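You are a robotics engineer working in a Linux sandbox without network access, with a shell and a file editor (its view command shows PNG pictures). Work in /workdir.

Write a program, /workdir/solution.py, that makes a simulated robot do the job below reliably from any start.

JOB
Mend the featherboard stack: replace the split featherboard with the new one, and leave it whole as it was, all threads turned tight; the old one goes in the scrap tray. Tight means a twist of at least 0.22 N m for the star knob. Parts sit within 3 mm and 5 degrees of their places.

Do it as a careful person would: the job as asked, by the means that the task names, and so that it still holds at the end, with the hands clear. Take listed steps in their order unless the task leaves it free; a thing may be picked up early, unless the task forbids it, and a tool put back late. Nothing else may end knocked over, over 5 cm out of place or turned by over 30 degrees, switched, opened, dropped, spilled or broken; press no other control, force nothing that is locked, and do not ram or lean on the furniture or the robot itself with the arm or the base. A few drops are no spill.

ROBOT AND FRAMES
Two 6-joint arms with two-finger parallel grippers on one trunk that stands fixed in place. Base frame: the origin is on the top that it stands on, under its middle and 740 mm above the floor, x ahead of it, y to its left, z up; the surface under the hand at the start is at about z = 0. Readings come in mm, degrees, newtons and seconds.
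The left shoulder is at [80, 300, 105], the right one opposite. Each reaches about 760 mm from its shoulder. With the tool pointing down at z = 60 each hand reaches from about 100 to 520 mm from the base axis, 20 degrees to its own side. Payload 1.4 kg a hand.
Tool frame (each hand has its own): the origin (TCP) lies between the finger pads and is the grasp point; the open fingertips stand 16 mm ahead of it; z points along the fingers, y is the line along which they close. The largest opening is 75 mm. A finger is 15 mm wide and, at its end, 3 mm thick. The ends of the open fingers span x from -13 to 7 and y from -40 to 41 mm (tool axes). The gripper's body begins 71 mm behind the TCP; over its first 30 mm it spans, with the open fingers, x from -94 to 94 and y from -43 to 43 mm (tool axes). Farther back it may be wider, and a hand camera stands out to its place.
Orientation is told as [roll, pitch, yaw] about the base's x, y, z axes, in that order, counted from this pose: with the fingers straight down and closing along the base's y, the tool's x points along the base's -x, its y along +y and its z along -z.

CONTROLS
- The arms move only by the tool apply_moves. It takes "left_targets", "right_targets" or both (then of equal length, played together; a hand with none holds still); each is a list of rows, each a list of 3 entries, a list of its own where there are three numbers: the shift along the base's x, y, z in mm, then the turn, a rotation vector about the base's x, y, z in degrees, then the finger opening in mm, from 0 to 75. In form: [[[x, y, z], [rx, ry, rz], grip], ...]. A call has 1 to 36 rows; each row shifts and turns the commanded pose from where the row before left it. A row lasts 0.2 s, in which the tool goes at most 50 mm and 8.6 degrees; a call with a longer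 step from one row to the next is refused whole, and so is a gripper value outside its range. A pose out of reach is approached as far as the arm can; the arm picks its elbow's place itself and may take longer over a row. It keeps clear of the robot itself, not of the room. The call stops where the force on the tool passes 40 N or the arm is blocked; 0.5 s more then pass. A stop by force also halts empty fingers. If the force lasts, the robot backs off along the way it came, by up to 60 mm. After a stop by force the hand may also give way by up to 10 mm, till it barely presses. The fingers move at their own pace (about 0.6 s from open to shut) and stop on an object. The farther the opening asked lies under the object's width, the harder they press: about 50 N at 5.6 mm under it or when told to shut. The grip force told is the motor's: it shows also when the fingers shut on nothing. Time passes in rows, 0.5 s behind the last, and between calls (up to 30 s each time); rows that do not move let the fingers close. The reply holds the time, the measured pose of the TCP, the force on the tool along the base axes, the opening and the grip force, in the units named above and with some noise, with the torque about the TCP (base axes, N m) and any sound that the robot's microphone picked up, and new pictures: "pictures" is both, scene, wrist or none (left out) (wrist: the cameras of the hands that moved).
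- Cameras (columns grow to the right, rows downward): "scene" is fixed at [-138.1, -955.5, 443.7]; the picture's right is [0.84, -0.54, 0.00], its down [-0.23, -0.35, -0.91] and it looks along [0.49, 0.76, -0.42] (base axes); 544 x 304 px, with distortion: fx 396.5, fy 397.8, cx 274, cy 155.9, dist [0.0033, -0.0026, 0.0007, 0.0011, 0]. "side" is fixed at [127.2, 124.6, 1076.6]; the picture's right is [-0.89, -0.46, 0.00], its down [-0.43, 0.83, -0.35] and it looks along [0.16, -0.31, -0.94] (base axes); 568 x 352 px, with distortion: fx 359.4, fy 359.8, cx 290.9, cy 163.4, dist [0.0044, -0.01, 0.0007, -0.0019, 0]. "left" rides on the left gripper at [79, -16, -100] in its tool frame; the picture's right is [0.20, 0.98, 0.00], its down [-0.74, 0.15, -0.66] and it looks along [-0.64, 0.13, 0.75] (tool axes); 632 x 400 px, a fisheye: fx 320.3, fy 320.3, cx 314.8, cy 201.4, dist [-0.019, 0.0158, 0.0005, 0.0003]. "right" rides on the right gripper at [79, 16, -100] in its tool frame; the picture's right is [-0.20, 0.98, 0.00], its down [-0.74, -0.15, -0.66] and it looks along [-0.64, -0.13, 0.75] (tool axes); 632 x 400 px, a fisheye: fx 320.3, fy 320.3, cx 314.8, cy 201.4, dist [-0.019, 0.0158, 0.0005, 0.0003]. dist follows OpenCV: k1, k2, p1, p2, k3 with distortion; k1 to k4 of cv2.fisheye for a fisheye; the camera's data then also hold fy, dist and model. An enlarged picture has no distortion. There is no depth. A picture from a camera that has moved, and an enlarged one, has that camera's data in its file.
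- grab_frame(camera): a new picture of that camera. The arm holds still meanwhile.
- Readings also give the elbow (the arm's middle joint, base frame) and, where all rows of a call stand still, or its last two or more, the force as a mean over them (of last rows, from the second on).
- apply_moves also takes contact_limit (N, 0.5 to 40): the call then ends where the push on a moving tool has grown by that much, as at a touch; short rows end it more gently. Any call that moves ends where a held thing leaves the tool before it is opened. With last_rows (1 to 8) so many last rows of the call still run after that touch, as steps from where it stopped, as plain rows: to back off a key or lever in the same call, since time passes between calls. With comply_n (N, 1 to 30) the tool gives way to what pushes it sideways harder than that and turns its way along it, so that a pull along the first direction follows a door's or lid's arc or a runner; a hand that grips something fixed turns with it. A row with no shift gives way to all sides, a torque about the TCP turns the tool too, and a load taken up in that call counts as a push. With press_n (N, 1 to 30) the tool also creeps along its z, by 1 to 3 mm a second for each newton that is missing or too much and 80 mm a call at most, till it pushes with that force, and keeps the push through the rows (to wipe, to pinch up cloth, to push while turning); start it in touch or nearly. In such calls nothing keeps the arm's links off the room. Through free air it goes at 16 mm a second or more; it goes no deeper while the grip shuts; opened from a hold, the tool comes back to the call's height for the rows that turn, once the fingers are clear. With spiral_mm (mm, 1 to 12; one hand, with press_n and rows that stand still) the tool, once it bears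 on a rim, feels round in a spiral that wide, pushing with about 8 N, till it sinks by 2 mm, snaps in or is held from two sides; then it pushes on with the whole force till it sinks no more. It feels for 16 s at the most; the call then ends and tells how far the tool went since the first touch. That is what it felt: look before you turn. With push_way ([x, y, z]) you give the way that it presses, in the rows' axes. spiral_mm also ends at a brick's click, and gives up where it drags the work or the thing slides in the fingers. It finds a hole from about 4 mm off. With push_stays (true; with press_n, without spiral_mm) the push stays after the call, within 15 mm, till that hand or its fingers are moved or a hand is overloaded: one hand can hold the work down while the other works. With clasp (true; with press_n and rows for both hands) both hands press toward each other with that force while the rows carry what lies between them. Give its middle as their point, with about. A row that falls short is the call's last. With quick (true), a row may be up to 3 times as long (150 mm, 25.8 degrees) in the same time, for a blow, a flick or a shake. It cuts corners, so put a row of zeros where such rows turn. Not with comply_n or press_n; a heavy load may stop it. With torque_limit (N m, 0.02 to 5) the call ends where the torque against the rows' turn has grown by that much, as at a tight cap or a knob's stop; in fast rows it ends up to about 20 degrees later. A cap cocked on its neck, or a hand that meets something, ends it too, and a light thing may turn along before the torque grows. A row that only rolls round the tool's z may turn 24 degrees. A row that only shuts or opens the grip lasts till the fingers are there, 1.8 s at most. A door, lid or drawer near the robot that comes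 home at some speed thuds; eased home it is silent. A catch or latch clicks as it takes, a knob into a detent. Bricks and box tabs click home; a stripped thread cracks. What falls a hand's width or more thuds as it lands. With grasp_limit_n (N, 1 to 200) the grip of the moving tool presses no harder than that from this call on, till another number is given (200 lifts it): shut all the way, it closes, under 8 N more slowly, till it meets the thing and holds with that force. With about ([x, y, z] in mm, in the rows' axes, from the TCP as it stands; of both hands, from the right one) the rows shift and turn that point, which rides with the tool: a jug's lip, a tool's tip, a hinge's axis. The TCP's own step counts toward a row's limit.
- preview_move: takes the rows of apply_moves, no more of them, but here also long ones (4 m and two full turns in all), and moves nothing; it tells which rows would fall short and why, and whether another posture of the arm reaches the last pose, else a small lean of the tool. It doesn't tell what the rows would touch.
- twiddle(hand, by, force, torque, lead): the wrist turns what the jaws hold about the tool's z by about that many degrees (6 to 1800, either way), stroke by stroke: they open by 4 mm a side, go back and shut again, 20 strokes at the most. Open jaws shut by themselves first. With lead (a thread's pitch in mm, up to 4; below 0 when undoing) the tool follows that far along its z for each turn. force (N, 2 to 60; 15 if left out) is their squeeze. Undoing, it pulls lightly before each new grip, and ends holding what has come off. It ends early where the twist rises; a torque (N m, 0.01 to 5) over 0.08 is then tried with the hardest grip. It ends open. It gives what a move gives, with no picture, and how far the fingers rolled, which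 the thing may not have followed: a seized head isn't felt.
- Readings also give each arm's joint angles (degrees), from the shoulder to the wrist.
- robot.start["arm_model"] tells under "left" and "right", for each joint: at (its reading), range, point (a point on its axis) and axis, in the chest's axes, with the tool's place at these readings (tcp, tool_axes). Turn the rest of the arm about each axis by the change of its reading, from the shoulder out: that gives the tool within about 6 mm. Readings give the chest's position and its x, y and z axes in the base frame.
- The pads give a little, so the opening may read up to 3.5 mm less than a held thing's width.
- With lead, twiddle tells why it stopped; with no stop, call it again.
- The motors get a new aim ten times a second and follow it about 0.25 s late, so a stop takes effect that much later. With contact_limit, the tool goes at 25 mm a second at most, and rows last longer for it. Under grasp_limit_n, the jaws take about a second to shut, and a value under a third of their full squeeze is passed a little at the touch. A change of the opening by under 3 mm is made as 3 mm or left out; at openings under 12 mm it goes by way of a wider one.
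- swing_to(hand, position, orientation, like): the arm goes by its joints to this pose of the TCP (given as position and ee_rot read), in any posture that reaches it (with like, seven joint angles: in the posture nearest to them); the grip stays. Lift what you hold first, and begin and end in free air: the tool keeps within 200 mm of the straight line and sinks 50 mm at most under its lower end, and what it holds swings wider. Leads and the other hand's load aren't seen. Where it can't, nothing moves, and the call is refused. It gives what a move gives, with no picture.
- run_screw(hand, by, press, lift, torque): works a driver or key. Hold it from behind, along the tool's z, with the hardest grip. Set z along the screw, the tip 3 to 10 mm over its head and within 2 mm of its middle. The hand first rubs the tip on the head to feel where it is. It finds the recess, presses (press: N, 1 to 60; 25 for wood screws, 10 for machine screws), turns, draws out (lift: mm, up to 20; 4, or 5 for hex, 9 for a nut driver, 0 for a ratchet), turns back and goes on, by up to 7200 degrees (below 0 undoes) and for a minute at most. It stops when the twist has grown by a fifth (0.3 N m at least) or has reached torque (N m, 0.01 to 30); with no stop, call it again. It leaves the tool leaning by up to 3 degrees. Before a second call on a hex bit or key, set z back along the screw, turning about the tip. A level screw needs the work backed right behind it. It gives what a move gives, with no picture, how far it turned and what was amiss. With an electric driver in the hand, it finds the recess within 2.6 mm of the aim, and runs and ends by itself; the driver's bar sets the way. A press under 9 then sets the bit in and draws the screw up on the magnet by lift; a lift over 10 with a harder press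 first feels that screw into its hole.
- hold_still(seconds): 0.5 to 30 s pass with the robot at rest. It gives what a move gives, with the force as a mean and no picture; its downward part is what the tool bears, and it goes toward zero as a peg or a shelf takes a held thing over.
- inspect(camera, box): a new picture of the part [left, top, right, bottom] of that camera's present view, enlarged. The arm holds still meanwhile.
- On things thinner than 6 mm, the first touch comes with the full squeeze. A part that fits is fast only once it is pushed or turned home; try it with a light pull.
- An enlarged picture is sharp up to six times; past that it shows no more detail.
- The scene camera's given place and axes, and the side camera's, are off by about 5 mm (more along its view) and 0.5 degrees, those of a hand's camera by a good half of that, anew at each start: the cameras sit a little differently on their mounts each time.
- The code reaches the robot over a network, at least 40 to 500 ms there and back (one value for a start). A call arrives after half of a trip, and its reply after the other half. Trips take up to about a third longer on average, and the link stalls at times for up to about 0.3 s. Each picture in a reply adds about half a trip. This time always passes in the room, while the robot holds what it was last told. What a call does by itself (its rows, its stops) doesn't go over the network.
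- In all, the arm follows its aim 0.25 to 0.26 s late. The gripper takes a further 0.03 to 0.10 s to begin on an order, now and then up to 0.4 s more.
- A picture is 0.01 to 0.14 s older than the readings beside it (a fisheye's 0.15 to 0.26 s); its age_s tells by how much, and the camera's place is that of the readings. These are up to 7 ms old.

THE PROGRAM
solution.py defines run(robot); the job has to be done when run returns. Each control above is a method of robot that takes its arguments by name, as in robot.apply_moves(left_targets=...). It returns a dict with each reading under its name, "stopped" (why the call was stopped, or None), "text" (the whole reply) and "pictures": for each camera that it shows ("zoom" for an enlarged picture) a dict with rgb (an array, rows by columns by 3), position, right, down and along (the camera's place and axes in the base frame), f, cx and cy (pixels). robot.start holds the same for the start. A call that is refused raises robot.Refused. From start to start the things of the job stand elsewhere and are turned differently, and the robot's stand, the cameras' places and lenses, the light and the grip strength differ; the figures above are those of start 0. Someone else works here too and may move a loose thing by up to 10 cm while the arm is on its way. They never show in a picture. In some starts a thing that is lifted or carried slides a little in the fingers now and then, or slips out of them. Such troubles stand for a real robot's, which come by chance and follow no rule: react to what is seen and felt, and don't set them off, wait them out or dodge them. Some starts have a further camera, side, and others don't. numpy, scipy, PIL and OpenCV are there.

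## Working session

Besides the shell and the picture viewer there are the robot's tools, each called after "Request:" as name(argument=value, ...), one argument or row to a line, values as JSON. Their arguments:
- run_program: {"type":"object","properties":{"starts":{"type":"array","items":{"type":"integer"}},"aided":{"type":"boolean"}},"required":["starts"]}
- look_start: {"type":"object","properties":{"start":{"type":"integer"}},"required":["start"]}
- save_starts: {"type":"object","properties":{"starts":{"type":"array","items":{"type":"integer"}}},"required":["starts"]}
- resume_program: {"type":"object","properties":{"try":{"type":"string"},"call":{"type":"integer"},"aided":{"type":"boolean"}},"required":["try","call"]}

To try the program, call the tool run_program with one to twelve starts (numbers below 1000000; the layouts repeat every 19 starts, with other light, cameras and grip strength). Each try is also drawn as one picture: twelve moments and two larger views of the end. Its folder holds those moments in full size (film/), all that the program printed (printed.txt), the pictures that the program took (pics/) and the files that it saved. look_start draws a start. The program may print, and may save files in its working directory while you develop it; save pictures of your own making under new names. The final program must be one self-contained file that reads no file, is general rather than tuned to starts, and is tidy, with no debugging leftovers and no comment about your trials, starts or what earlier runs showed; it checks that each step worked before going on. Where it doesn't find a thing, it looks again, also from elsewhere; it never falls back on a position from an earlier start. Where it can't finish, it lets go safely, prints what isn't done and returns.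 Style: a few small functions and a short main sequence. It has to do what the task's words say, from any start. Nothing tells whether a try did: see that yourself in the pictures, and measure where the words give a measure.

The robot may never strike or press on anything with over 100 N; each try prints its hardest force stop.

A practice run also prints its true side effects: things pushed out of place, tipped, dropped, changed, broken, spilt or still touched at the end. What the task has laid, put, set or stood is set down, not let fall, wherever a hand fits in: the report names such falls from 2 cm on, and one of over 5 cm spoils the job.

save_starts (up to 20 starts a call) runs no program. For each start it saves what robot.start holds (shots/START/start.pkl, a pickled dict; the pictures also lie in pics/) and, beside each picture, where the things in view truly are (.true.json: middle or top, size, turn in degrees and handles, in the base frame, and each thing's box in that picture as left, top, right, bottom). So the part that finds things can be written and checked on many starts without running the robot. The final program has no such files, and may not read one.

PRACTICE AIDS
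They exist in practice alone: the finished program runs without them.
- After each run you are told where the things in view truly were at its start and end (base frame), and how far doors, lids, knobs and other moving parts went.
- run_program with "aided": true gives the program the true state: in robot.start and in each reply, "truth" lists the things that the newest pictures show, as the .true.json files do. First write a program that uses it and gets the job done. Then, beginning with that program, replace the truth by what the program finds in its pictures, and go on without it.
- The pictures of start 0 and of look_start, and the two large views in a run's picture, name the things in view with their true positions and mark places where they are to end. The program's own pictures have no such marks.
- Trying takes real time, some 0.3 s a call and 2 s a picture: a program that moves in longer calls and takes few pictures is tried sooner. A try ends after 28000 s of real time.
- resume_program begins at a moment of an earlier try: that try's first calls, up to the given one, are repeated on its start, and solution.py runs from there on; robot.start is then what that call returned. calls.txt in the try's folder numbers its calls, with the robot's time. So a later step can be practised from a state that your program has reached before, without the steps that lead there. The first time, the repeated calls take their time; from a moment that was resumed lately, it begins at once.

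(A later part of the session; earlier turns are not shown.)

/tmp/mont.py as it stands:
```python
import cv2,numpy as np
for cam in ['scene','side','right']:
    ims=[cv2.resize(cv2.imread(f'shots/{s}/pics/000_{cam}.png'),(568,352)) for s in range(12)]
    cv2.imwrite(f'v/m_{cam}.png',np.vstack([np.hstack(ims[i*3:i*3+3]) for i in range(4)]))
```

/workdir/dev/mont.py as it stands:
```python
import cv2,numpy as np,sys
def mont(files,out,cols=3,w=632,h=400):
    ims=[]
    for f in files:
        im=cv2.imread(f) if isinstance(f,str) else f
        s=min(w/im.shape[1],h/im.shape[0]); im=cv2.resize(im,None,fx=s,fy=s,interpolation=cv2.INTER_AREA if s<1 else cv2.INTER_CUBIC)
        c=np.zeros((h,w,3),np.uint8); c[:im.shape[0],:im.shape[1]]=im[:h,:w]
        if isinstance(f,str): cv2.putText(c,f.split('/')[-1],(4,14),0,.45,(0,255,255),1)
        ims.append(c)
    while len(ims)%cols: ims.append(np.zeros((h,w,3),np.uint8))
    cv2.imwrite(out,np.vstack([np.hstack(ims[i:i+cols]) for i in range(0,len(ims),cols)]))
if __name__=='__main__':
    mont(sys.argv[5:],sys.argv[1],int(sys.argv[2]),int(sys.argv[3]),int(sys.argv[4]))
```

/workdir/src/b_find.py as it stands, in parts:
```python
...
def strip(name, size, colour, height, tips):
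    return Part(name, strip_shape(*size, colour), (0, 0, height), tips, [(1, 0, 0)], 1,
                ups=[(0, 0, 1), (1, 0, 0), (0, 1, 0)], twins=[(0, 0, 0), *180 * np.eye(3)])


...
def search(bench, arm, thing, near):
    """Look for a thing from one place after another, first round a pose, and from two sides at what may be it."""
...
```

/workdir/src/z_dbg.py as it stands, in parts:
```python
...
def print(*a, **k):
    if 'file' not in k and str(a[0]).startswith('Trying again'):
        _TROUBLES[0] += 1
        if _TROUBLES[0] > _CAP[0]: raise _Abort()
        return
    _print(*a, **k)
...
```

```bash
cd /workdir; cat > dev/ep.py <<'E'
"""episodes of a torture run"""
import sys,re
for run in sys.argv[1:]:
    print('==',run)
    out=''
    for l in open(f'/workdir/runs/{run}/dbg.txt'):
        l=l.rstrip()
        if l.startswith('TOSSED') or 'FORCED DROP' in l or ('STOPPED' in l and 'left' in l.split('STOPPED')[1]):
            print(out); out=re.sub(r'\.\d','',l.strip().replace('featherboard','').replace('star ',''))[:60]+' |'
        elif l.startswith('< locate') or l.startswith('< set_down'):
            g=re.search(r'mid \((.*?)\) tilt (\d+) TRUE (.*) c(\d+)',l)
            if g and out:
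                mid=[float(v) for v in g.group(1).split()]
                T=re.findall(r'\((\S+) (\S+) (\S+) yaw \S+ tilt (\S+)\)',g.group(3))
                t=min(T,key=lambda t:sum((float(a)-b)**2 for a,b in zip(t,mid))) if T else None
                e=f'{sum((float(a)-b)**2 for a,b in zip(t,mid))**.5:.0f}' if t else '?'
                if l.startswith('< loc'): out+=f" ({mid[0]:.0f} {mid[1]:.0f} {mid[2]:.0f}) t{g.group(2)}/{t and t[3]} e{e}"
        elif out and l.startswith('> ') and l.split()[1] in('regrasp','drag','hand_over','pick','unscrew'): out+=' '+l.split()[1][:4].upper()
        elif out and l.startswith('!') and 'tossed' not in l and l.split(':',1)[1][:30] not in out[-40:]: out+=' !'+l.split(':',1)[1][:30]
        elif out and (l.startswith('TAKEN') or l.startswith('ABORT')): out+=' '+l.split()[0]+' '+''.join(re.findall(r'c\d+',l))
    print(out)
E
python3 dev/ep.py 035_start{5,10,14,18} | cut -c1-700
```

```text
== 035_start5

TOSSED knob (-42 59 102 24 -30 -23) c93 | (-98 70 14) t58/57 e1 REGR PICK ! the star knob is not where it (-97 69 14) t57/57 e2 REGR PICK (-90 70 14) t0/0 e1 PICK TAKEN c146
TOSSED knob (-66 101 46 12 1 -77) c148 | (16 145 14) t180/180 e1 REGR PICK (26 152 14) t57/57 e1 (26 152 14) t57/57 e1 REGR PICK (21 161 14) t0/0 e1 PICK TAKEN c226
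TOSSED knob (-76 -47 53 -26 -10 6) c228 | (-161 1 14) t180/180 e1 REGR PICK (-147 -6 15) t57/57 e0 (-146 -6 15) t57/57 e1 REGR PICK (-120 -12 14) t0/0 e1 PICK TAKEN c302
TOSSED knob (-150 87 46 16 10 3) c304 | (-197 131 14) t180/180 e2 REGR PICK (-164 115 13) t57/58 e2 (-165 114 15) t57/58 e1 REGR PICK (-150 106 14) t0/0 e1 PICK TAKEN c380 UNSC TAKEN c455
TOSSED knob (-23 69 72 5 -0 -142) c457 | (-42 82 18) t90/90 e1 REGR PICK ! the star knob is not where it (-41 81 17) t90/90 e2 REGR PICK (-80 68 14) t0/0 e1 PICK TAKEN c516
TOSSED knob (-85 -43 61 -2 -34 -73) c518 | (-94 -28 14) t55/55 e1 REGR PICK (-101 -18 14) t0/0 e1 PICK TAKEN c562
TOSSED knob (31 -69 90 35 34 -71) c564 | (61 -119 14) t180/180 e1 REGR PICK (-49 -128 14) t180/180 e1 REGR PICK (-92 -122 16) t57/57 e1 (-92 -122 15) t57/57 e1 REGR PICK (-88 -106 14) t0/0 e1 PICK TAKEN c666
TOSSED knob (-136 -15 74 35 -33 43) c668 | (-83 -10 14) t180/180 e1 REGR PICK (-97 -14 14) t56/57 e1 (-97 -14 15) t58/57 e1 REGR PICK (-100 -32 14) t0/0 e1 PICK TAKEN c746 PICK TAKEN c764
TOSSED clamp bar (10 -86 70 -1 4 69) c766 | (3 -132 4) t2/0 e1 REGR PICK (-90 -39 4) t0/0 e1 PICK TAKEN c817
TOSSED clamp bar (32 14 89 -23 -28 -20) c819 | (67 -16 4) t0/0 e1 REGR DRAG (72 76 4) t0/0 e0 REGR DRAG (32 153 4) t0/0 e1 PICK TAKEN c866
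TOSSED clamp bar (-93 -37 69 -26 -32 -13) c868 | (-85 -46 4) t0/0 e1 PICK ! the clamp bar is not where it (-86 17 4) t0/0 e0 PICK TAKEN c904 PICK TAKEN c922
TOSSED red  (6 -124 86 25 -26 -5) c924 | ! the star knob is nowhere to b (65 -118 24) t25/24 e0 REGR DRAG (50 -127 21) t32/31 e1 REGR DRAG (56 -122 10) t4/3 e1 REGR DRAG (42 -128 10) t6/5 e1 REGR DRAG (46 -126 10) t8/6 e1 REGR DRAG (48 -124 10) t7/6 e1 (48 -124 10) t7/6 e1 REGR DRAG (54 -120 7) t0/0 e1 REGR DRAG (62 -115 7) t0/0 e0 REGR DRAG (51 -122 7) t0/0 e0 REGR DRAG (57 -119 7) t1/0 e0 REGR DRAG (58 -141 7) t0/0 e1 (59 -141 7) t1/0 e1 REGR DRAG (48 -140 7) t0/0 e1 REGR DRAG (53 -121 7) t0/0 e0 REGR DRAG (45 -132 7) t0/0 e0 REGR PICK (-83 -30 7) t0/0 e0 PICK TAKEN c1331
TOSSED red  (26 -145 68 -19 -15 100) c1333 | (8 -138 7) t0/0 e1 PICK TAKEN c1359
TOSSED red  (-30 17 97 -32 -2 43) c1361 | (-64 6 7) t0/0 e1 REGR PICK (-81 -29 7) t0/0 e0 PICK TAKEN c1411 PICK TAKEN c1429
TOSSED spacer (-84 114 61 -11 17 75) c1431 | (-78 110 13) t4/4 e0 PICK TAKEN c1455
TOSSED spacer (-19 -132 58 -1 -27 -129) c1457 | (-20 -125 9) t0/0 e0 PICK TAKEN c1480
TOSSED spacer (-85 -96 76 26 -34 -122) c1482 | (-90 -107 10) t1/0 e1 REGR PICK (-120 -91 9) t0/0 e0 PICK TAKEN c1534
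== 035_start10

TOSSED knob (-61 -105 56 2 -36 -61) c93 | (-127 -126 18) t90/90 e1 REGR PICK ! the star knob is not where it (-126 -125 16) t91/90 e3 REGR DRAG (-112 -114 14) t57/57 e1 REGR PICK (-109 -101 14) t0/0 e1 PICK TAKEN c170
TOSSED knob (21 -17 98 25 -5 19) c172 | (23 -25 67) t28/0 e3 REGR PICK ! the star knob is not where it (23 -22 77) t178/0 e12 REGR PICK
call 207 apply_moves STOPPED: stopped in row 12 (right hand) | ! the right arm stopped short:  (-69 2 14) t0/0 e1 PICK TAKEN c229
TOSSED knob (17 -35 95 5 5 -123) c231 | (55 5 15) t13/15 e1 REGR DRAG (67 -13 15) t57/57 e1 REGR DRAG ! the star knob is not where it (67 -12 15) t57/57 e1 REGR DRAG ! the star knob is not where it (67 -12 15) t57/57 e1 REGR DRAG ! the star knob is not where it (67 -12 15) t57/57 e1 REGR DRAG (66 -10 15) t57/57 e1 REGR DRAG (64 -7 14) t55/57 e1 REGR DRAG (63 -3 14) t56/57 e1 REGR DRAG (60 3 14) t55/55 e1 REGR DRAG (60 8 14) t55/55 e1 (60 8 14) t55/55 e1 REGR DRAG (60 10 14) t55/55 e1 REGR DRAG (60 14 15) t54/55 e1 REGR DRAG (60 15 14) t54/55 e1 REGR DRAG (60 19 15) t55/55 e1 REGR DRAG (59 20 15) t54/55 e0 (59 20 15) t53/55 e0 REGR DRAG (59 23 15) t57/57 e1 REGR DRAG (55 22 15) t57/57 e1 REGR
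== 035_start14

TOSSED knob (-64 -106 81 1 -36 -72) c93 | (-184 -215 14) t56/57 e1 REGR PICK (-177 -206 14) t0/0 e1 PICK TAKEN c169
TOSSED knob (22 -18 96 -6 -25 103) c171 | ! the right arm stopped short:  ABORTED 
== 035_start18

TOSSED knob (-137 15 51 -13 16 -22) c93 | (-176 13 15) t57/57 e1 REGR PICK (-151 8 14) t0/0 e1 PICK TAKEN c142
TOSSED knob (-94 -148 59 -13 21 -28) c144 | (-93 -78 14) t180/180 e1 REGR PICK (-71 -130 14) t180/180 e1 REGR PICK (-50 -142 15) t57/57 e1 (-50 -141 15) t57/57 e1 REGR PICK (-60 -143 14) t0/0 e1 PICK TAKEN c252
TOSSED knob (-129 -121 52 4 -7 -26) c254 | (-130 -138 15) t57/55 e1 REGR PICK
call 276 apply_moves STOPPED: stopped in row 11 (right hand) | ! the right arm stopped short:  (-152 -123 14) t56/57 e2 REGR PICK (-142 -142 15) t57/57 e1 REGR PICK (-141 -128 14) t0/0 e1 PICK TAKEN c343
TOSSED knob (-110 89 70 -11 46 158) c345 | (-169 -146 15) t57/58 e1 REGR PICK (-131 -129 14) t0/0 e1 PICK TAKEN c386 UNSC TAKEN c461
TOSSED knob (34 6 101 -7 -37 -58) c463 | (76 -68 14) t180/180 e1 REGR PICK (-80 -67 14) t180/180 e1 REGR PICK (-82 -63 15) t57/55 e1 (-81 -63 15) t57/55 e1 REGR PICK (-80 -47 14) t0/0 e1 PICK TAKEN c557
TOSSED knob (-94 -58 50 17 -27 23) c559 | (-144 25 14) t180/180 e1 REGR PICK (-126 15 15) t57/57 e1 (-126 16 15) t57/57 e1 REGR PICK (-120 -3 14) t0/0 e1 PICK TAKEN c631
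TOSSED knob (-98 71 57 12 -14 -36) c633 | (-129 57 15) t57/57 e1 REGR PICK ! the star knob is not where it (-129 57 15) t57/57 e1 REGR PICK (-110 62 14) t0/0 e1 PICK TAKEN c691
TOSSED knob (22 -15 85 -6 -7 -38) c693 | (22 -14 65) t3/0 e1 REGR PICK (-78 -8 14) t0/0 e1 PICK TAKEN c740 PICK TAKEN c758
TOSSED clamp bar (-115 -136 65 14 -3 78) c760 | (-120 -144 4) t0/0 e1 PICK TAKEN c785
TOSSED clamp bar (-56 104 62 5 10 -136) c787 | (-49 90 4) t0/0 e1 PICK TAKEN c808
TOSSED clamp bar (40 -135 73 14 -16 -135) c810 | (22 -136 3) t1/0 e1 REGR PICK (-69 -150 4) t0/0 e0 PICK
call 862 apply_moves STOPPED: stopped in row 8 (right hand): | ! the clamp bar slipped out (-70 -149 4) t0/0 e0 PICK TAKEN c882 PICK TAKEN c901
TOSSED red  (31 138 76 -19 -24 97) c903 | (16 146 7) t0/0 e0 PICK TAKEN c926
TOSSED red  (-6 -90 109 11 28 136) c928 | (-56 -133 7) t180/180 e1 REGR PICK (-122 -110 7) t180/180 e0 REGR PICK REGR PICK (-117 -119 7) t0/0 e0 PICK TAKEN c1022
TOSSED red  (-71 -121 76 -11 -9 -52) c1024 | (-74 -129 7) t0/0 e0 PICK TAKEN c1044 PICK TAKEN c1064
TOSSED spacer (-94 -110 61 -6 10 92) c1066 | (-95 -111 9) t0/0 e1 PICK TAKEN c1087
TOSSED spacer (-79 -26 71 -2 22 -50) c1089 | (-65 -39 12) t10/10 e0 PICK TAKEN c1111
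TOSSED spacer (-84 -39 79 -24 31 -120) c1113 | (-75 -15 9) t0/180 e1 PICK TAKEN c1134
```

```bash
cd /workdir && grep -A22 "TOSSED.*c171" runs/035_start14/dbg.txt | cut -c1-250; grep -h "STOPPED" runs/035_start{5,10,18}/dbg.txt | cut -c1-250
```

```text
TOSSED star knob (22.2 -18.1 96.4 -6.1 -25.0 103.5) c171
> recover star knob  c171 t353.1
> locate star knob  c174 t357.0
> find star knob  c174 t357.0
  look 45 c176 r (-175.7 -205.2 141.6 15.3 -0.0 0.7) moved (-1.5 2.1 0.9) [st 0.97/137] [tray 0.62/105 (-0.9 -2.2 0.0 -0.2)] [old 0.98/42] [new 0.82/114 (-2.0 -0.1 0.0 0.3)] [sp 1.00/19] [red 0.95/19]
  identify star knob 1x15 False 0.00/0 None   TRUE (0 40 73 yaw 0 tilt 0) (59 15 19 yaw 45 tilt 90)
  call 177 right hand out of reach, approached as far as the arm can: row 9 (row 9: the arm would meet the robot's body; short by 7.0 mm and 0.0 degrees)
! find: the right arm stopped short: out of reach
! locate: the right arm stopped short: out of reach
! recover: the right arm stopped short: out of reach
> recover star knob  c177 t365.8
> locate star knob  c180 t369.7
> find star knob  c180 t369.7
  look 46 c182 r (-176.9 -208.3 139.0 15.5 0.1 -0.5) moved (-0.6 0.1 0.5) [st 0.97/116] [tray 0.60/107] [old 0.96/23] [new 0.85/106]
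  identify star knob 1x15 False 0.00/0 None   TRUE (0 40 73 yaw 0 tilt 0) (59 15 19 yaw 45 tilt 90)
  call 183 right hand out of reach, approached as far as the arm can: row 9 (row 9: the arm would meet the robot's body; short by 8.0 mm and 0.0 degrees)
! find: the right arm stopped short: out of reach
! locate: the right arm stopped short: out of reach
! recover: the right arm stopped short: out of reach
> recover star knob  c183 t377.7
> locate star knob  c186 t381.4
> find star knob  c186 t381.4
  look 47 c188 r (-177.8 -206.4 139.0 15.3 0.3 0.0) moved (-0.5 0.3 0.2) [st 0.94/107] [tray 0.64/106] [new 0.80/112]
  call 207 apply_moves STOPPED: stopped in row 12 (right hand): the held thing left the tool; the commanded pose is now the measured one
  call 276 apply_moves STOPPED: stopped in row 11 (right hand): the held thing left the tool; the commanded pose is now the measured one
  call 862 apply_moves STOPPED: stopped in row 8 (right hand): the held thing left the tool; the commanded pose is now the measured one
```

```bash
cd /workdir && cat dev/calls.py dev/lg.py; python3 dev/calls.py 035_start14 170 180 | cut -c1-220
```

```text
import pickle,sys,numpy as np
np.set_printoptions(suppress=True,linewidth=220,precision=1)
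L=pickle.load(open(f'/workdir/runs/{sys.argv[1]}/log.pkl','rb'))
a,b=int(sys.argv[2]),int(sys.argv[3]); n=0
for e in L:
    if e[0] in('fit','start'): continue
    n+=1
    if not a<=n<=b: continue
    k,r=e[1],e[2]
    s='left' if 'left_targets' in k or k.get('camera')=='left' else 'right'
    if e[0]=='apply_moves':
        rows=k[s+'_targets']
        print(n,s[0],len(rows),np.sum([x[0] for x in rows],0),np.sum([x[1] for x in rows],0),rows[-1][2],{q:v for q,v in k.items() if 'targets' not in q} or '','->',r[s+'_position'],r[s+'_ee_rot'],r[s+'_width'],'F',r[s+'_contact_force'],'Tz',r[s+'_torque'][2],r['time'],r['stopped'] or '')
        if len(sys.argv)>4: print(r['text'])
    else: print(n,e[0],k)
"""lg.py run from to [l] : condensed log"""
import sys,re
run,a,b=sys.argv[1],int(sys.argv[2]),int(sys.argv[3]); mode=sys.argv[4] if len(sys.argv)>4 else ''
c=0; look=0; nf=0
for l in open(f'/workdir/runs/{run}/dbg.txt'):
    l=l.rstrip()
    m=re.search(r' c(\d+)',l)
    if m: c=int(m.group(1))
    m=re.match(r'  look (\d+)',l)
    if m: look=int(m.group(1))
    if not a<=c<=b: continue
    if l.startswith('  look') and 'l' not in mode: continue
    if l.startswith('  identify') and 'i' not in mode:
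        nf+=' False ' in l; continue
    if re.match(r'> (locate|find|recover|on_studs|slip_over|set_down)|< (locate|regrasp|slip_over)|! (regrasp|park|stack|screw_on|scrap|recover)|CHECK',l) and 'a' not in mode and not ('< locate' in l and last.startswith('> on_studs')):
        last=l; continue
    last=l
    l=l.replace('star knob','knob').replace(' featherboard','').replace('the right arm stopped short: ','').replace('clamp ','')
    if l.startswith('<'): l=re.sub(r'\([^)]*\) mid','mid',l,count=1) if 'p' not in mode else l
    if l.startswith('  look'): l=re.sub(r' moved \([^)]*\)','',l)
    l=re.sub(r'-?\d+\.\d(?!\d)',lambda m:str(int(round(float(m.group())))),l); l=re.sub(r' t\d+','',l)
    print(l[:200]+(f' L{look}' if not l.startswith('  look') else '')+(f' ({nf} fails)' if nf else '')); nf=0
170 r 21 [205.9 178.   49.6] [ 25.9  -0.3 102.4] 0.0  -> [369.7, -280.1, 113.3] [23.9, -7.6, 15.0] 37.8 F [0.0, 0.0, -0.5] Tz 0.01 351.7 
171 r 3 [0 0 0] [0 0 0] 49.8  -> [369.7, -279.8, 113.3] [23.8, -7.6, 15.1] 49.6 F [0.0, -0.4, -0.7] Tz -0.01 353.1 
172 r 2 [-0.4  0.2 -1.1] [-0.2  0.2  0.2] 59.6  -> [369.9, -279.7, 113.2] [23.8, -7.7, 15.1] 59.5 F [0.3, 0.6, 0.0] Tz 0.0 354.3 
173 r 5 [  0.  -11.   22.5] [-0.  0.  0.] 59.6  -> [368.7, -289.8, 135.9] [23.8, -7.8, 15.0] 59.5 F [-0.3, 1.1, -0.1] Tz -0.01 356.0 
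174 r 2 [-1.   1.   0.1] [ 0.1 -0.2 -0.1] 59.6  -> [369.0, -289.8, 136.3] [23.8, -7.8, 15.0] 59.5 F [0.2, -0.6, 0.0] Tz 0.0 357.0 
175 r 14 [-197.9 -171.3    2.7] [-25.8   0.5   3.1] 59.6  -> [172.4, -461.1, 139.4] [-0.5, 0.2, 19.7] 59.5 F [0.4, 0.3, -0.2] Tz -0.01 360.8 
176 grab_frame {'camera': 'right'}
177 r 17 [-27.8 308.3 -39.8] [ 0.8 -1.2 12. ] 59.6  -> [159.5, -301.3, 100.8] [-0.6, -0.6, 25.6] 59.5 F [-0.2, -0.7, -0.7] Tz 0.04 365.8 
178 r 2 [0. 0. 0.] [0. 0. 0.] 69.5  -> [159.0, -302.4, 100.8] [-0.6, -0.8, 26.0] 69.4 F [-1.0, 0.2, -0.7] Tz 0.01 367.0 
179 r 5 [ 0.5 -0.1 25. ] [-0.  0. -0.] 69.5  -> [158.9, -303.2, 124.5] [-0.6, -0.6, 26.1] 69.4 F [0.0, 0.3, -0.7] Tz 0.01 368.6 
180 r 2 [-1.1 -1.7 -1.3] [0.  0.  0.5] 69.5  -> [158.6, -305.0, 123.9] [-0.6, -0.7, 26.0] 69.4 F [0.1, -0.1, 0.1] Tz 0.0 369.7 
```

```bash
cd /workdir && grep -n "^> drag" runs/035_start10/dbg.txt | cut -c1-100 | head -8; python3 dev/calls.py 035_start10 228 420 | grep -E " 40.0  ->" | cut -c1-200; echo; python3 dev/calls.py 035_start5 924 1330 | grep -E " 40.0  ->" | cut -c1-200
```

```text
66:> drag star knob (-124.4 -111.6 16.0 90.6 -19.7 -5.3) c124 t261.7
186:> drag star knob (51.6 5.6 1.8 6.6 11.1 22.8) c240 t478.7
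201:> drag star knob (62.7 -2.2 8.0 53.1 24.7 6.3) c250 t509.0
218:> drag star knob (62.6 -2.2 8.0 53.2 24.7 6.3) c261 t534.4
235:> drag star knob (62.5 -2.2 8.0 53.2 24.7 6.3) c272 t560.2
252:> drag star knob (62.6 -2.2 8.0 53.2 24.7 6.1) c283 t586.2
267:> drag star knob (60.8 -0.0 8.0 53.2 24.7 9.3) c293 t615.4
282:> drag star knob (60.6 3.6 6.8 54.3 13.0 11.2) c304 t645.3
244 r 29 [  -0.1 -101.9   23.3] [-0.4  0.3 -0.2] 40.0  -> [405.6, -293.9, 75.0] [0.3, -1.5, 0.4] 39.9 F [-0.9, 0.1, 0.5] Tz -0.01 495.6 
245 r 15 [-18.5   1.7  61.8] [-1.9  0.3 71.2] 40.0  -> [386.4, -294.8, 136.8] [-1.3, -0.4, 71.4] 39.9 F [0.1, -0.5, -0.2] Tz -0.02 499.7 
247 r 8 [ 31.8  79.2 -37.4] [-0.1  0.1 12.6] 40.0  -> [419.0, -215.0, 101.5] [-1.7, -0.6, 83.9] 39.9 F [-0.5, -0.1, 1.0] Tz -0.01 505.3 
249 r 13 [28.4  6.3 -1.3] [  1.4   0.3 -69.8] 40.0  -> [447.4, -208.5, 100.5] [-0.4, -1.3, 14.5] 39.9 F [-1.1, 0.1, -0.1] Tz 0.02 509.0 
287 r 29 [-25.6 -98.1  23.5] [-0.3  0.1  0.1] 40.0  -> [393.2, -315.7, 76.2] [-0.6, -0.7, 20.9] 39.9 F [0.1, -0.3, -0.3] Tz -0.04 603.0 
288 r 7 [ -7.9 -14.7  58. ] [-0.4  0.1 15.1] 40.0  -> [386.5, -332.0, 134.6] [-1.0, -0.6, 35.6] 39.9 F [-0.7, 0.2, 0.0] Tz 0.0 605.5 
290 r 10 [ 57.1 123.1 -34.5] [ 0.  -0.2 13.6] 40.0  -> [444.2, -209.0, 103.4] [-1.6, -1.4, 49.4] 39.9 F [-1.3, -0.3, 0.1] Tz 0.04 611.8 
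292 r 13 [-0.9  1.1 -1.8] [  1.6   0.1 -69.9] 40.0  -> [442.4, -207.2, 99.3] [0.0, -1.0, -20.2] 39.9 F [-0.8, -1.1, -0.3] Tz -0.01 615.4 
298 r 29 [-25.5 -98.1  23.6] [-0.4  0.1 -0. ] 40.0  -> [392.0, -310.3, 76.6] [-0.5, -0.9, 20.8] 39.9 F [-0.1, -0.3, -0.6] Tz 0.01 633.2 
299 r 7 [ -7.4 -15.1  58. ] [-0.4  0.1 15.5] 40.0  -> [384.6, -326.5, 136.1] [-1.1, -0.8, 36.1] 39.9 F [0.6, 0.5, -0.5] Tz -0.01 635.7 
301 r 9 [ 29.9 115.4 -37.3] [-0.   0.1 13.7] 40.0  -> [415.1, -212.8, 100.7] [-1.4, -1.3, 50.2] 39.9 F [-1.1, -0.3, 0.6] Tz 0.0 641.6 
303 r 13 [28.3  9.  -0.3] [  1.6   0.  -70. ] 40.0  -> [443.2, -201.1, 102.1] [0.6, -1.5, -19.7] 39.9 F [3.1, 0.9, 1.4] Tz 0.06 645.3 
308 r 29 [-25.3 -98.4  24.4] [-0.4  0.1  0.1] 40.0  -> [392.1, -308.0, 76.8] [-0.5, -1.3, 22.0] 39.9 F [-0.9, -0.8, 0.0] Tz -0.04 662.1 
309 r 7 [ -5.6 -14.5  59.7] [-0.7 -0.  15.5] 40.0  -> [386.9, -322.4, 137.8] [-1.2, -1.2, 37.3] 39.9 F [0.0, 0.4, 0.1] Tz -0.01 664.7 
311 r 10 [ 57.4 118.1 -38.5] [-0.1  0.3 12.6] 40.0  -> [443.1, -204.5, 101.0] [-1.3, -1.1, 49.8] 39.9 F [-3.1, -1.6, -0.7] Tz -0.01 670.8 
313 r 13 [-0.3  0.7 -0.2] [  1.7  -0.1 -69.8] 40.0  -> [443.5, -203.2, 99.4] [0.2, -1.1, -19.5] 39.9 F [2.9, 1.3, 1.5] Tz 0.01 674.4 
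319 r 29 [-25.3 -98.5  24.1] [-0.4  0.   0.1] 40.0  -> [389.4, -304.4, 74.1] [0.1, -1.1, 1.4] 39.9 F [0.3, 0.1, 0.5] Tz -0.04 691.8 
320 r 7 [-7.8 46.5 59.8] [-0.2 -0.2  1.5] 40.0  -> [382.2, -257.6, 134.3] [-0.2, -1.3, 2.8] 39.9 F [-0.1, 0.3, -0.7] Tz 0.05 694.3 
322 r 8 [ 49.6  67.  -31.5] [-0.3 -0.2 14.4] 40.0  -> [429.8, -190.6, 106.8] [-0.5, -1.9, 17.1] 39.9 F [-0.6, -0.5, -0.1] Tz -0.03 699.6 
324 r 13 [ 1.8 -0.5 -3.6] [  1.6   0.3 -69.8] 40.0  -> [432.2, -191.3, 100.5] [0.6, -0.8, -52.2] 39.9 F [-1.3, -0.2, 0.3] Tz 0.0 703.2 
326 r 9 [-48.9 -99.7  36.4] [ -0.1  -0.3 -15. ] 40.0  -> [383.2, -291.7, 138.5] [1.0, -1.0, -67.3] 39.9 F [-3.0, 0.0, -0.9] Tz -0.01 710.1 
328 r 5 [ 22.9   1.7 -41.3] [-0.   0.1 -0. ] 40.0  -> [407.1, -290.1, 98.7] [1.4, -1.2, -67.3] 39.9 F [-0.5, 0.6, -0.5] Tz -0.03 714.4 
330 r 13 [29.8  2.8 -2.4] [-1.3  0.9 70. ] 40.0  -> [436.4, -287.6, 96.9] [-0.4, -1.6, 2.2] 39.9 F [-1.5, -0.4, -0.6] Tz -0.01 718.0 
332 r 6 [-24.7  44.   36.5] [-0.  -0.   7.7] 40.0  -> [410.8, -241.1, 130.2] [-0.4, -1.4, 10.2] 39.9 F [0.0, -0.3, 0.6] Tz 0.0 723.5 
334 r 7 [ 24.9  51.2 -32.9] [ 0.  -0.   6.9] 40.0  -> [436.4, -192.7, 99.5] [-0.4, -1.4, 16.9] 39.9 F [-1.4, -1.1, 0.3] Tz -0.01 728.3 
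336 r 13 [-29.3  -7.8   0.6] [  1.8  -0.1 -69.9] 40.0  -> [408.0, -199.3, 97.7] [0.9, -0.6, -52.4] 39.9 F [0.9, 0.0, 0.3] Tz -0.03 731.9 
338 r 13 [-73.8 -57.4  34.1] [-1.8 -0.1 62.5] 40.0  -> [333.2, -257.1, 131.3] [-0.3, -1.2, 9.6] 39.9 F [-0.7, 0.8, 0.0] Tz -0.02 739.6 
340 r 9 [ 93.   61.8 -34.8] [ 0.  -0.   2.6] 40.0  -> [428.1, -194.6, 98.7] [-0.3, -1.8, 12.1] 39.9 F [-0.1, -0.7, -0.1] Tz 0.03 744.1 
342 r 13 [-24.3 -36.1   0.7] [  1.6  -0.1 -69.9] 40.0  -> [402.6, -230.6, 97.8] [0.9, -0.7, -57.4] 39.9 F [0.4, 0.6, -0.4] Tz 0.02 747.7 
344 r 11 [ -76.6 -145.5   34.5] [-1.6  0.4 42.4] 40.0  -> [326.9, -376.0, 130.8] [-0.3, -1.5, -15.3] 39.9 F [-1.1, 0.3, 0.1] Tz -0.02 755.1 
346 r 13 [114.7 187.8 -30.9] [ 0.7 -0.1 -2.6] 40.0  -> [441.7, -188.5, 101.5] [0.6, -1.7, -17.9] 39.9 F [-1.6, 0.1, -0.3] Tz 0.03 761.4 
348 r 13 [0.  2.9 0.7] [-1.8 -0.  70.2] 40.0  -> [441.1, -185.8, 101.4] [-1.1, -0.6, 52.0] 39.9 F [0.1, 0.3, -0.3] Tz -0.03 765.0 
355 r 29 [  -0.1 -102.1   23.7] [-0.4  0.1 -0. ] 40.0  -> [411.7, -303.8, 76.7] [-0.3, -1.7, 0.5] 39.9 F [1.0, 0.7, 0.2] Tz 0.01 784.6 
356 r 7 [-25.3  15.1  59.3] [ 0.1 -0.1  2.2] 40.0  -> [385.3, -288.9, 134.7] [-0.3, -1.4, 2.7] 39.9 F [-0.9, -0.5, -1.1] Tz 0.0 787.1 
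358 r 9 [ 46.3  99.4 -33.4] [-0.2 -0.1 14.8] 40.0  -> [432.0, -188.8, 105.1] [-0.8, -2.0, 17.5] 39.9 F [-0.1, -0.5, -0.5] Tz -0.06 792.7 
360 r 13 [-0.4 -1.  -3.2] [  2.    0.5 -70. ] 40.0  -> [432.0, -190.9, 97.4] [1.0, -1.0, -51.9] 39.9 F [1.0, 0.7, 0.8] Tz -0.02 796.2 
381 r 29 [   0.4 -101.6   23.9] [-0.3  0.1 -0.1] 40.0  -> [411.7, -296.8, 75.6] [-0.1, -1.0, 0.4] 39.9 F [-0.8, 0.3, -0.4] Tz -0.01 850.4 
382 r 7 [-25.3  15.1  59.8] [ 0.2 -0.1  3. ] 40.0  -> [386.3, -283.3, 135.6] [0.0, -1.3, 3.5] 39.9 F [-0.4, -0.7, -0.5] Tz 0.0 852.9 
384 r 12 [ 45.3  92.2 -38.2] [-0.2 -0.  13.7] 40.0  -> [433.0, -192.8, 98.7] [-0.6, -1.6, 17.0] 39.9 F [-1.1, -0.2, -0.1] Tz -0.01 858.7 
386 r 13 [-0.9  0.7  0.4] [  1.8   0.  -69.8] 40.0  -> [430.5, -190.6, 97.8] [0.8, -0.7, -52.0] 39.9 F [1.0, 0.4, 0.1] Tz 0.0 862.3 
392 r 29 [   0.9 -102.    23.9] [-0.5 -0.   0.1] 40.0  -> [411.7, -294.2, 73.4] [-0.5, -1.1, 0.9] 39.9 F [1.3, -0.2, 0.0] Tz -0.03 879.8 
393 r 7 [-25.1  15.   59.7] [-0.   0.1  3.6] 40.0  -> [386.4, -280.2, 135.8] [-0.4, -1.5, 4.5] 39.9 F [-1.8, 0.3, -0.3] Tz -0.02 882.2 
395 r 12 [ 45.5  92.9 -37.3] [-0.   0.1 13.3] 40.0  -> [432.6, -187.2, 99.4] [-0.6, -1.7, 17.7] 39.9 F [-1.4, 0.1, -0.7] Tz 0.0 887.9 
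397 r 13 [  8.5 -29.5   0.9] [  1.7   0.  -69.9] 40.0  -> [440.2, -216.1, 96.7] [0.6, -0.7, -51.6] 39.9 F [-0.3, -0.1, -0.1] Tz 0.01 891.4 
399 r 22 [-52.8 -63.6  42. ] [ -3.2  -0.1 125.8] 40.0  -> [387.3, -280.4, 140.0] [-0.8, -0.5, 73.8] 39.9 F [0.4, 0.3, -0.6] Tz 0.02 900.3 
401 r 8 [ 26.8  95.2 -41.2] [-0.3 -0.2 14.8] 40.0  -> [413.6, -184.5, 100.7] [-1.6, -0.6, 88.5] 39.9 F [-1.2, -0.6, -0.8] Tz 0.0 905.4 
403 r 13 [27.6  8.8 -1.8] [  1.4   0.2 -69.7] 40.0  -> [442.2, -174.2, 97.7] [-0.2, -1.4, 19.2] 39.9 F [0.5, -0.6, -0.1] Tz -0.03 909.0 
405 r 7 [-29.  -69.5  35.9] [-0.1 -0.1 -9.3] 40.0  -> [412.9, -246.1, 134.7] [-0.3, -1.5, 9.6] 39.9 F [-0.1, -0.6, -0.2] Tz 0.03 915.0 
407 r 8 [ 28.8  67.6 -36.3] [  0.7   0.  -26.1] 40.0  -> [441.4, -176.7, 97.9] [0.7, -1.8, -16.5] 39.9 F [-0.8, -0.4, -0.1] Tz 0.02 920.3 
409 r 13 [0.4 2.  0.3] [-1.8  0.1 70.2] 40.0  -> [442.5, -175.8, 95.4] [-1.1, -0.4, 53.5] 39.9 F [1.3, -0.1, 0.6] Tz 0.03 923.9 
415 r 29 [   0.4 -102.    24.6] [-0.3  0.1 -0. ] 40.0  -> [409.8, -292.6, 78.1] [0.2, -1.7, 1.0] 39.9 F [0.8, -0.4, -0.1] Tz 0.02 941.5 
416 r 7 [-24.2  14.8  59.1] [ 0.1 -0.   3.4] 40.0  -> [385.6, -279.2, 136.7] [-0.2, -1.4, 4.6] 39.9 F [-2.2, 0.7, -1.3] Tz 0.0 944.1 
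418 r 8 [ 39.6  90.8 -39.8] [-0.1  0.  13.3] 40.0  -> [423.8, -188.2, 99.5] [-0.2, -2.1, 17.8] 39.9 F [-0.6, -0.5, -0.9] Tz -0.01 949.1 
420 r 13 [ 0.8 -0.2  0.1] [  1.6   0.2 -69.9] 40.0  -> [425.7, -186.8, 97.8] [0.9, -0.7, -51.5] 39.9 F [1.0, 0.5, 0.3] Tz -0.03 952.7 

1129 r 18 [-28.9  -7.7  23.7] [0. 0. 0.] 40.0  -> [386.1, -374.7, 76.6] [0.0, -0.2, 61.6] 40.0 F [-0.4, 0.4, -0.4] Tz -0.02 2558.5 
1131 r 7 [-21.4 -28.9  57. ] [-0.6  0.4 -3.6] 40.0  -> [364.9, -402.4, 133.4] [0.3, 0.5, 58.0] 40.0 F [0.0, 0.2, -1.0] Tz -0.01 2562.8 
1133 r 7 [ 61.   18.4 -29.3] [-0.3 -0.4  0.4] 40.0  -> [425.5, -385.9, 107.1] [-0.5, 0.2, 58.2] 40.0 F [-3.1, -0.3, -1.7] Tz 0.01 2568.2 
1135 r 13 [-29.9   8.1  -1.3] [ -0.2  -0.3 -69.8] 40.0  -> [396.3, -375.9, 104.5] [-0.8, 0.4, -11.2] 40.0 F [1.3, -0.1, 0.7] Tz -0.01 2572.4 
1141 r 18 [-0.4 30.4 23.4] [ 0.  0. -0.] 40.0  -> [398.4, -346.3, 73.3] [-0.6, 0.3, 1.2] 40.0 F [0.3, 0.2, -0.3] Tz 0.01 2588.0 
1143 r 16 [-19.   31.2  59.9] [ -0.1  -0.4 -77.9] 40.0  -> [379.6, -314.0, 133.7] [-0.6, -0.2, -76.4] 40.0 F [-1.2, -0.1, -1.0] Tz -0.03 2594.1 
1145 r 6 [ 23.4 -28.8 -39. ] [-0.1  0.2 -4.4] 40.0  -> [403.5, -342.4, 96.9] [0.0, -0.6, -80.9] 40.0 F [-0.3, 0.2, 0.1] Tz 0.01 2599.2 
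1147 r 13 [ -5.7 -30.9  -0.3] [ 0.7  0.9 69.9] 40.0  -> [397.5, -374.5, 96.4] [-0.5, 0.3, -11.5] 40.0 F [0.9, 0.5, -0.2] Tz 0.01 2603.3 
1152 r 18 [-30.1  -0.1  23.6] [-0.   0.  -0.1] 40.0  -> [375.7, -372.3, 60.9] [0.4, 1.5, 81.3] 40.0 F [-0.3, -0.2, -0.6] Tz -0.01 2619.9 
1154 r 8 [-17.4 -30.3  72.8] [  0.1   0.1 -23.3] 40.0  -> [359.2, -400.5, 133.9] [0.3, 1.0, 58.2] 40.0 F [-0.5, 0.3, -0.6] Tz 0.01 2624.5 
1156 r 6 [ -1.8  29.3 -36. ] [ 0.  -0.5 -0.4] 40.0  -> [358.0, -373.3, 100.2] [-0.3, 0.6, 57.5] 40.0 F [0.1, -0.2, -0.2] Tz 0.0 2629.8 
1158 r 12 [ 20.9 -34.4  -1.7] [ -0.4  -0.4 -69.7] 40.0  -> [377.9, -405.9, 98.7] [-0.9, 0.1, -11.8] 40.0 F [-1.1, 0.0, 0.6] Tz 0.0 2633.9 
1164 r 18 [ 7.3 29.2 23.9] [-0.1 -0.   0.1] 40.0  -> [397.7, -349.5, 61.2] [-1.2, 0.4, 1.4] 40.0 F [0.0, 0.7, 0.0] Tz 0.04 2650.0 
1166 r 7 [-22.7   2.2  72.5] [ 0.1  0.6 -7.9] 40.0  -> [376.1, -344.9, 134.5] [-0.8, 0.6, -6.4] 40.0 F [0.1, -0.1, -1.1] Tz 0.01 2654.3 
1168 r 7 [  4.9 -59.9 -38.3] [ 0.1 -0.1 -5.1] 40.0  -> [380.8, -405.0, 98.0] [-1.0, 0.4, -11.6] 40.0 F [-1.0, 0.1, 0.1] Tz 0.02 2659.9 
1170 r 13 [12.7 58.4 -0.5] [ -0.6  -0.8 -70.1] 40.0  -> [393.5, -347.7, 96.4] [-0.9, -0.4, -81.8] 40.0 F [-0.1, -0.2, -0.6] Tz 0.01 2664.0 
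1176 r 18 [ 7.4 28.9 24.5] [-0.1 -0.2 -0. ] 40.0  -> [402.7, -347.7, 64.0] [-0.7, -0.3, 41.0] 40.0 F [0.7, 0.4, 0.9] Tz 0.0 2682.5 
1178 r 7 [-22.   32.1  72.3] [ -0.2   0.7 -12.8] 40.0  -> [380.3, -315.1, 136.0] [-0.4, 0.5, 28.3] 40.0 F [0.1, -0.6, -1.0] Tz 0.03 2686.7 
1180 r 7 [ 10.8 -58.5 -38.9] [-0.   0.  -4.4] 40.0  -> [391.1, -372.8, 100.1] [-0.8, 0.3, 24.1] 40.0 F [0.0, -0.1, 0.8] Tz -0.01 2692.3 
1182 r 13 [-0.7 -1.6 -1.7] [ -0.3  -0.5 -70.3] 40.0  -> [390.8, -373.9, 96.3] [-0.8, -0.2, -46.1] 40.0 F [2.4, -1.1, 0.8] Tz 0.02 2696.5 
1198 r 18 [ 7.5 29.1 23.7] [-0.  -0.   0.1] 40.0  -> [406.5, -344.3, 61.5] [-0.1, 1.2, 61.1] 40.0 F [-0.3, 0.4, -0.5] Tz -0.02 2739.0 
1200 r 6 [-28.9   2.5  72.8] [0.1 0.5 2.8] 40.0  -> [378.0, -341.4, 135.8] [0.2, 0.9, 63.7] 40.0 F [0.1, -1.4, 0.3] Tz 0.01 2743.1 
1202 r 5 [ -9.2 -22.4 -39.3] [ 0.1 -0.1 -4.2] 40.0  -> [368.6, -362.7, 97.1] [0.2, 0.9, 60.0] 40.0 F [0.4, 0.2, -0.8] Tz -0.02 2748.0 
1204 r 13 [ 21.6 -36.5  -0.1] [ -0.6  -0.6 -70.2] 40.0  -> [391.5, -399.1, 97.7] [-0.6, -0.1, -9.9] 40.0 F [-0.2, 0.2, 0.0] Tz 0.03 2752.1 
1209 r 18 [ 7.6 29.6 24. ] [ 0.1 -0.   0.1] 40.0  -> [412.7, -340.5, 58.1] [1.2, 1.2, 81.3] 40.0 F [-0.4, 0.1, 0.0] Tz 0.04 2769.1 
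1211 r 10 [-34.7   2.5  76.1] [ -0.2  -0.4 -16.4] 40.0  -> [377.6, -337.1, 134.5] [0.4, 1.0, 64.6] 40.0 F [-0.6, -1.2, 0.0] Tz 0.01 2774.0 
1213 r 6 [ 34.4   1.  -37.5] [ 0.  -0.5 -4. ] 40.0  -> [412.5, -334.7, 99.9] [-0.3, 0.6, 60.8] 40.0 F [1.6, -0.3, 0.5] Tz 0.0 2779.2 
1215 r 13 [ -7.  -30.2  -1.1] [ -0.3  -0.5 -70.1] 40.0  -> [406.0, -365.4, 98.1] [-0.8, 0.1, -9.1] 40.0 F [0.1, -0.1, -0.2] Tz 0.01 2783.3 
1220 r 18 [-29.   -7.7  23.7] [ 0.  -0.1  0.2] 40.0  -> [383.6, -371.4, 58.6] [0.8, 0.7, 81.4] 40.0 F [-0.3, 0.2, -0.5] Tz 0.01 2799.4 
1222 r 9 [-18.9 -29.9  75.7] [ -0.1  -0.2 -22.8] 40.0  -> [365.8, -400.4, 134.4] [0.6, 0.9, 58.8] 40.0 F [0.4, -0.9, -0.3] Tz 0.0 2804.1 
1224 r 6 [ -0.   34.2 -36.7] [-0.2 -0.6  0.5] 40.0  -> [366.0, -367.3, 98.8] [0.0, 0.6, 58.7] 40.0 F [0.1, -0.7, -0.1] Tz 0.0 2809.5 
1226 r 12 [27.6 -5.2 -1. ] [ -0.5  -0.6 -69.6] 40.0  -> [393.4, -371.5, 99.3] [-1.0, -0.2, -10.3] 40.0 F [-0.7, 0.7, 0.0] Tz -0.02 2813.4 
1231 r 18 [-0.2 30.3 23.5] [0.  0.  0.1] 40.0  -> [400.6, -342.2, 57.2] [0.5, 1.3, 61.3] 40.0 F [0.0, -0.1, -0.9] Tz 0.02 2830.5 
1233 r 6 [-23.3   1.5  75.9] [0.  0.  3.3] 40.0  -> [377.7, -341.4, 133.8] [0.4, 1.1, 63.9] 40.0 F [-1.8, -0.1, -1.2] Tz -0.01 2834.5 
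1235 r 6 [ 28.5   0.7 -37.1] [ 0.2 -0.3 -4.2] 40.0  -> [405.8, -338.7, 99.0] [0.1, 0.7, 60.4] 40.0 F [-0.8, 0.7, 0.1] Tz 0.01 2839.7 
1237 r 13 [ -6.9 -30.7  -1. ] [ -0.5  -0.6 -70.3] 40.0  -> [399.8, -369.1, 98.3] [-0.5, 0.1, -9.9] 40.0 F [0.0, -0.5, 0.7] Tz 0.01 2843.8 
1242 r 18 [ -0.5 -30.2  24. ] [0. 0. 0.] 40.0  -> [406.7, -396.0, 57.9] [0.9, 0.7, 81.3] 40.0 F [0.4, 0.0, 0.0] Tz 0.0 2860.1 
1244 r 11 [-39.9   7.5  75.9] [ -0.2  -0.3 -26. ] 40.0  -> [368.3, -389.1, 135.4] [0.5, 0.8, 55.6] 40.0 F [-1.7, 0.2, -1.0] Tz -0.01 2865.2 
1246 r 7 [ 62.7  -9.  -39.5] [-0.1 -0.1  1.2] 40.0  -> [430.6, -399.2, 98.1] [-0.3, 0.4, 56.2] 40.0 F [-0.1, -0.4, -0.3] Tz -0.02 2870.9 
1248 r 13 [-29.6   7.9  -0.2] [ -0.5  -0.5 -69.8] 40.0  -> [401.2, -390.0, 96.2] [-0.6, 0.7, -13.1] 40.0 F [-0.7, 0.0, 0.0] Tz 0.04 2875.0 
1264 r 18 [-28.7   7.8  24.4] [-0.1 -0.   0.1] 40.0  -> [380.3, -383.4, 59.2] [0.6, 1.3, 81.0] 40.0 F [0.1, -1.6, -1.0] Tz -0.02 2915.9 
1266 r 10 [-18.5 -29.9  75.7] [  0.1   0.  -24.7] 40.0  -> [362.7, -411.8, 135.9] [0.5, 0.8, 56.6] 40.0 F [-1.9, 1.1, -1.6] Tz 0.02 2920.8 
1268 r 6 [  0.3  28.8 -39.2] [-0.2 -0.3 -0.4] 40.0  -> [363.3, -383.5, 97.1] [0.2, 0.8, 56.3] 40.0 F [0.7, -0.1, 1.0] Tz 0.0 2926.2 
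1270 r 13 [27.  -6.6 -0.2] [ -0.5  -0.7 -69.9] 40.0  -> [390.7, -388.9, 98.2] [-0.9, 0.1, -13.6] 40.0 F [-0.8, 0.3, -0.7] Tz 0.01 2930.2 
1276 r 18 [ 7.4 28.8 24.1] [-0.   0.  -0.1] 40.0  -> [406.0, -360.2, 58.3] [0.4, 1.3, 61.3] 40.0 F [0.0, 0.0, 0.1] Tz -0.02 2947.7 
1278 r 7 [-30.4   3.8  75.9] [-0.  -0.   0.3] 40.0  -> [375.6, -356.3, 135.0] [0.3, 1.3, 61.3] 40.0 F [-0.1, -0.1, -0.8] Tz -0.01 2952.0 
1280 r 5 [ -7.9  -8.1 -38.7] [ 0.2 -0.2 -1.7] 40.0  -> [368.8, -363.3, 97.0] [0.4, 0.8, 59.9] 40.0 F [-0.3, 0.1, -0.2] Tz -0.01 2956.8 
1282 r 13 [ 21.2 -37.5  -0.5] [ -0.7  -0.6 -70.3] 40.0  -> [390.1, -400.1, 97.2] [-0.8, 0.0, -10.1] 40.0 F [0.4, 0.0, 0.3] Tz 0.0 2960.9 
1287 r 18 [-26.3 -14.7  23.7] [0.1 0.1 0.1] 40.0  -> [378.1, -383.6, 59.7] [0.9, 0.8, 81.4] 40.0 F [0.1, -0.2, -0.7] Tz 0.01 2977.6 
1289 r 10 [-18.1 -29.   75.7] [ -0.2  -0.2 -25.1] 40.0  -> [360.4, -412.6, 133.9] [0.6, 0.9, 56.1] 40.0 F [0.6, 0.3, -0.8] Tz 0.03 2982.5 
1291 r 6 [ -0.   37.9 -36. ] [-0.3 -0.6  1.4] 40.0  -> [360.3, -374.9, 99.8] [0.1, 0.9, 57.3] 40.0 F [0.4, 0.5, -0.3] Tz 0.0 2987.8 
1293 r 12 [34.6 23.  -1.8] [ -0.6  -0.8 -69.7] 40.0  -> [395.6, -351.4, 98.3] [-1.0, 0.1, -11.9] 40.0 F [-0.2, -0.2, 0.0] Tz 0.02 2991.7 
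```

```bash
cd /workdir && for r in 5 10 18; do grep -B1 "^! \(pick\|drag\): the star knob is not" runs/035_start$r/dbg.txt | grep look | sed 's/moved ([^)]*)//' | cut -c1-200 | head -5; done
```

```text
  look 17 c104 r (-128.7 74.8 64.7 -16.9 -28.0 3.0)  [st 0.92/119] [old 0.91/78] [new 0.81/26 (1.7 -0.4 0.0 -0.2)] [sp 1.00/40] [red 1.00/54] [bar 1.00/16] [knob 0.12/48] [knob 0.89/38 (0.0 0.0 -0.5 1
  look 128 c470 r (-80.9 114.1 61.3 -40.3 -45.0 -0.1)  [st 0.83/230] [tray 0.54/81] [old 0.89/61] [new 0.86/37 (-1.6 -0.2 0.0 0.4)] [red 1.00/47] [knob 0.19/74]
  look 21 c115 r (-108.3 -134.2 51.3 -96.1 -0.0 -29.9)  [knob 0.38/80]
  look 46 c183 r (20.0 -8.4 125.6 85.9 12.4 -2.9)  [st 0.92/421] [red 0.96/75] [bar 0.98/62] [knob 0.37/79] [knob 0.79/58]
  look 69 c252 r (70.6 -19.4 76.4 19.6 0.4 0.0)  [st 0.84/329] [red 0.77/39] [bar 1.00/40] [knob 0.40/50]
  look 73 c263 r (70.3 -17.8 79.1 20.1 -0.2 0.0)  [st 0.80/331] [red 0.74/39] [bar 1.00/40] [knob 0.33/49]
  look 77 c274 r (70.0 -18.4 78.2 19.8 -0.1 -0.0)  [st 0.83/332] [red 0.78/40] [bar 1.00/41] [knob 0.35/48]
  look 196 c648 r (-139.6 57.8 46.1 -14.3 -12.0 -0.2)  [st 0.54/72] [old 0.77/70] [new 0.83/132] [sp 0.99/68] [red 0.97/36] [knob 0.41/51]
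```

```bash
cd /workdir && python3 dev/mont.py v/a.png 4 380 380 runs/035_start5/look017.jpg runs/035_start5/look128.jpg runs/035_start10/look021.jpg runs/035_start10/look046.jpg runs/035_start10/look069.jpg runs/035_start10/look073.jpg runs/035_start18/look196.jpg runs/035_start10/look045i.jpg
```

```text
(no output)
```

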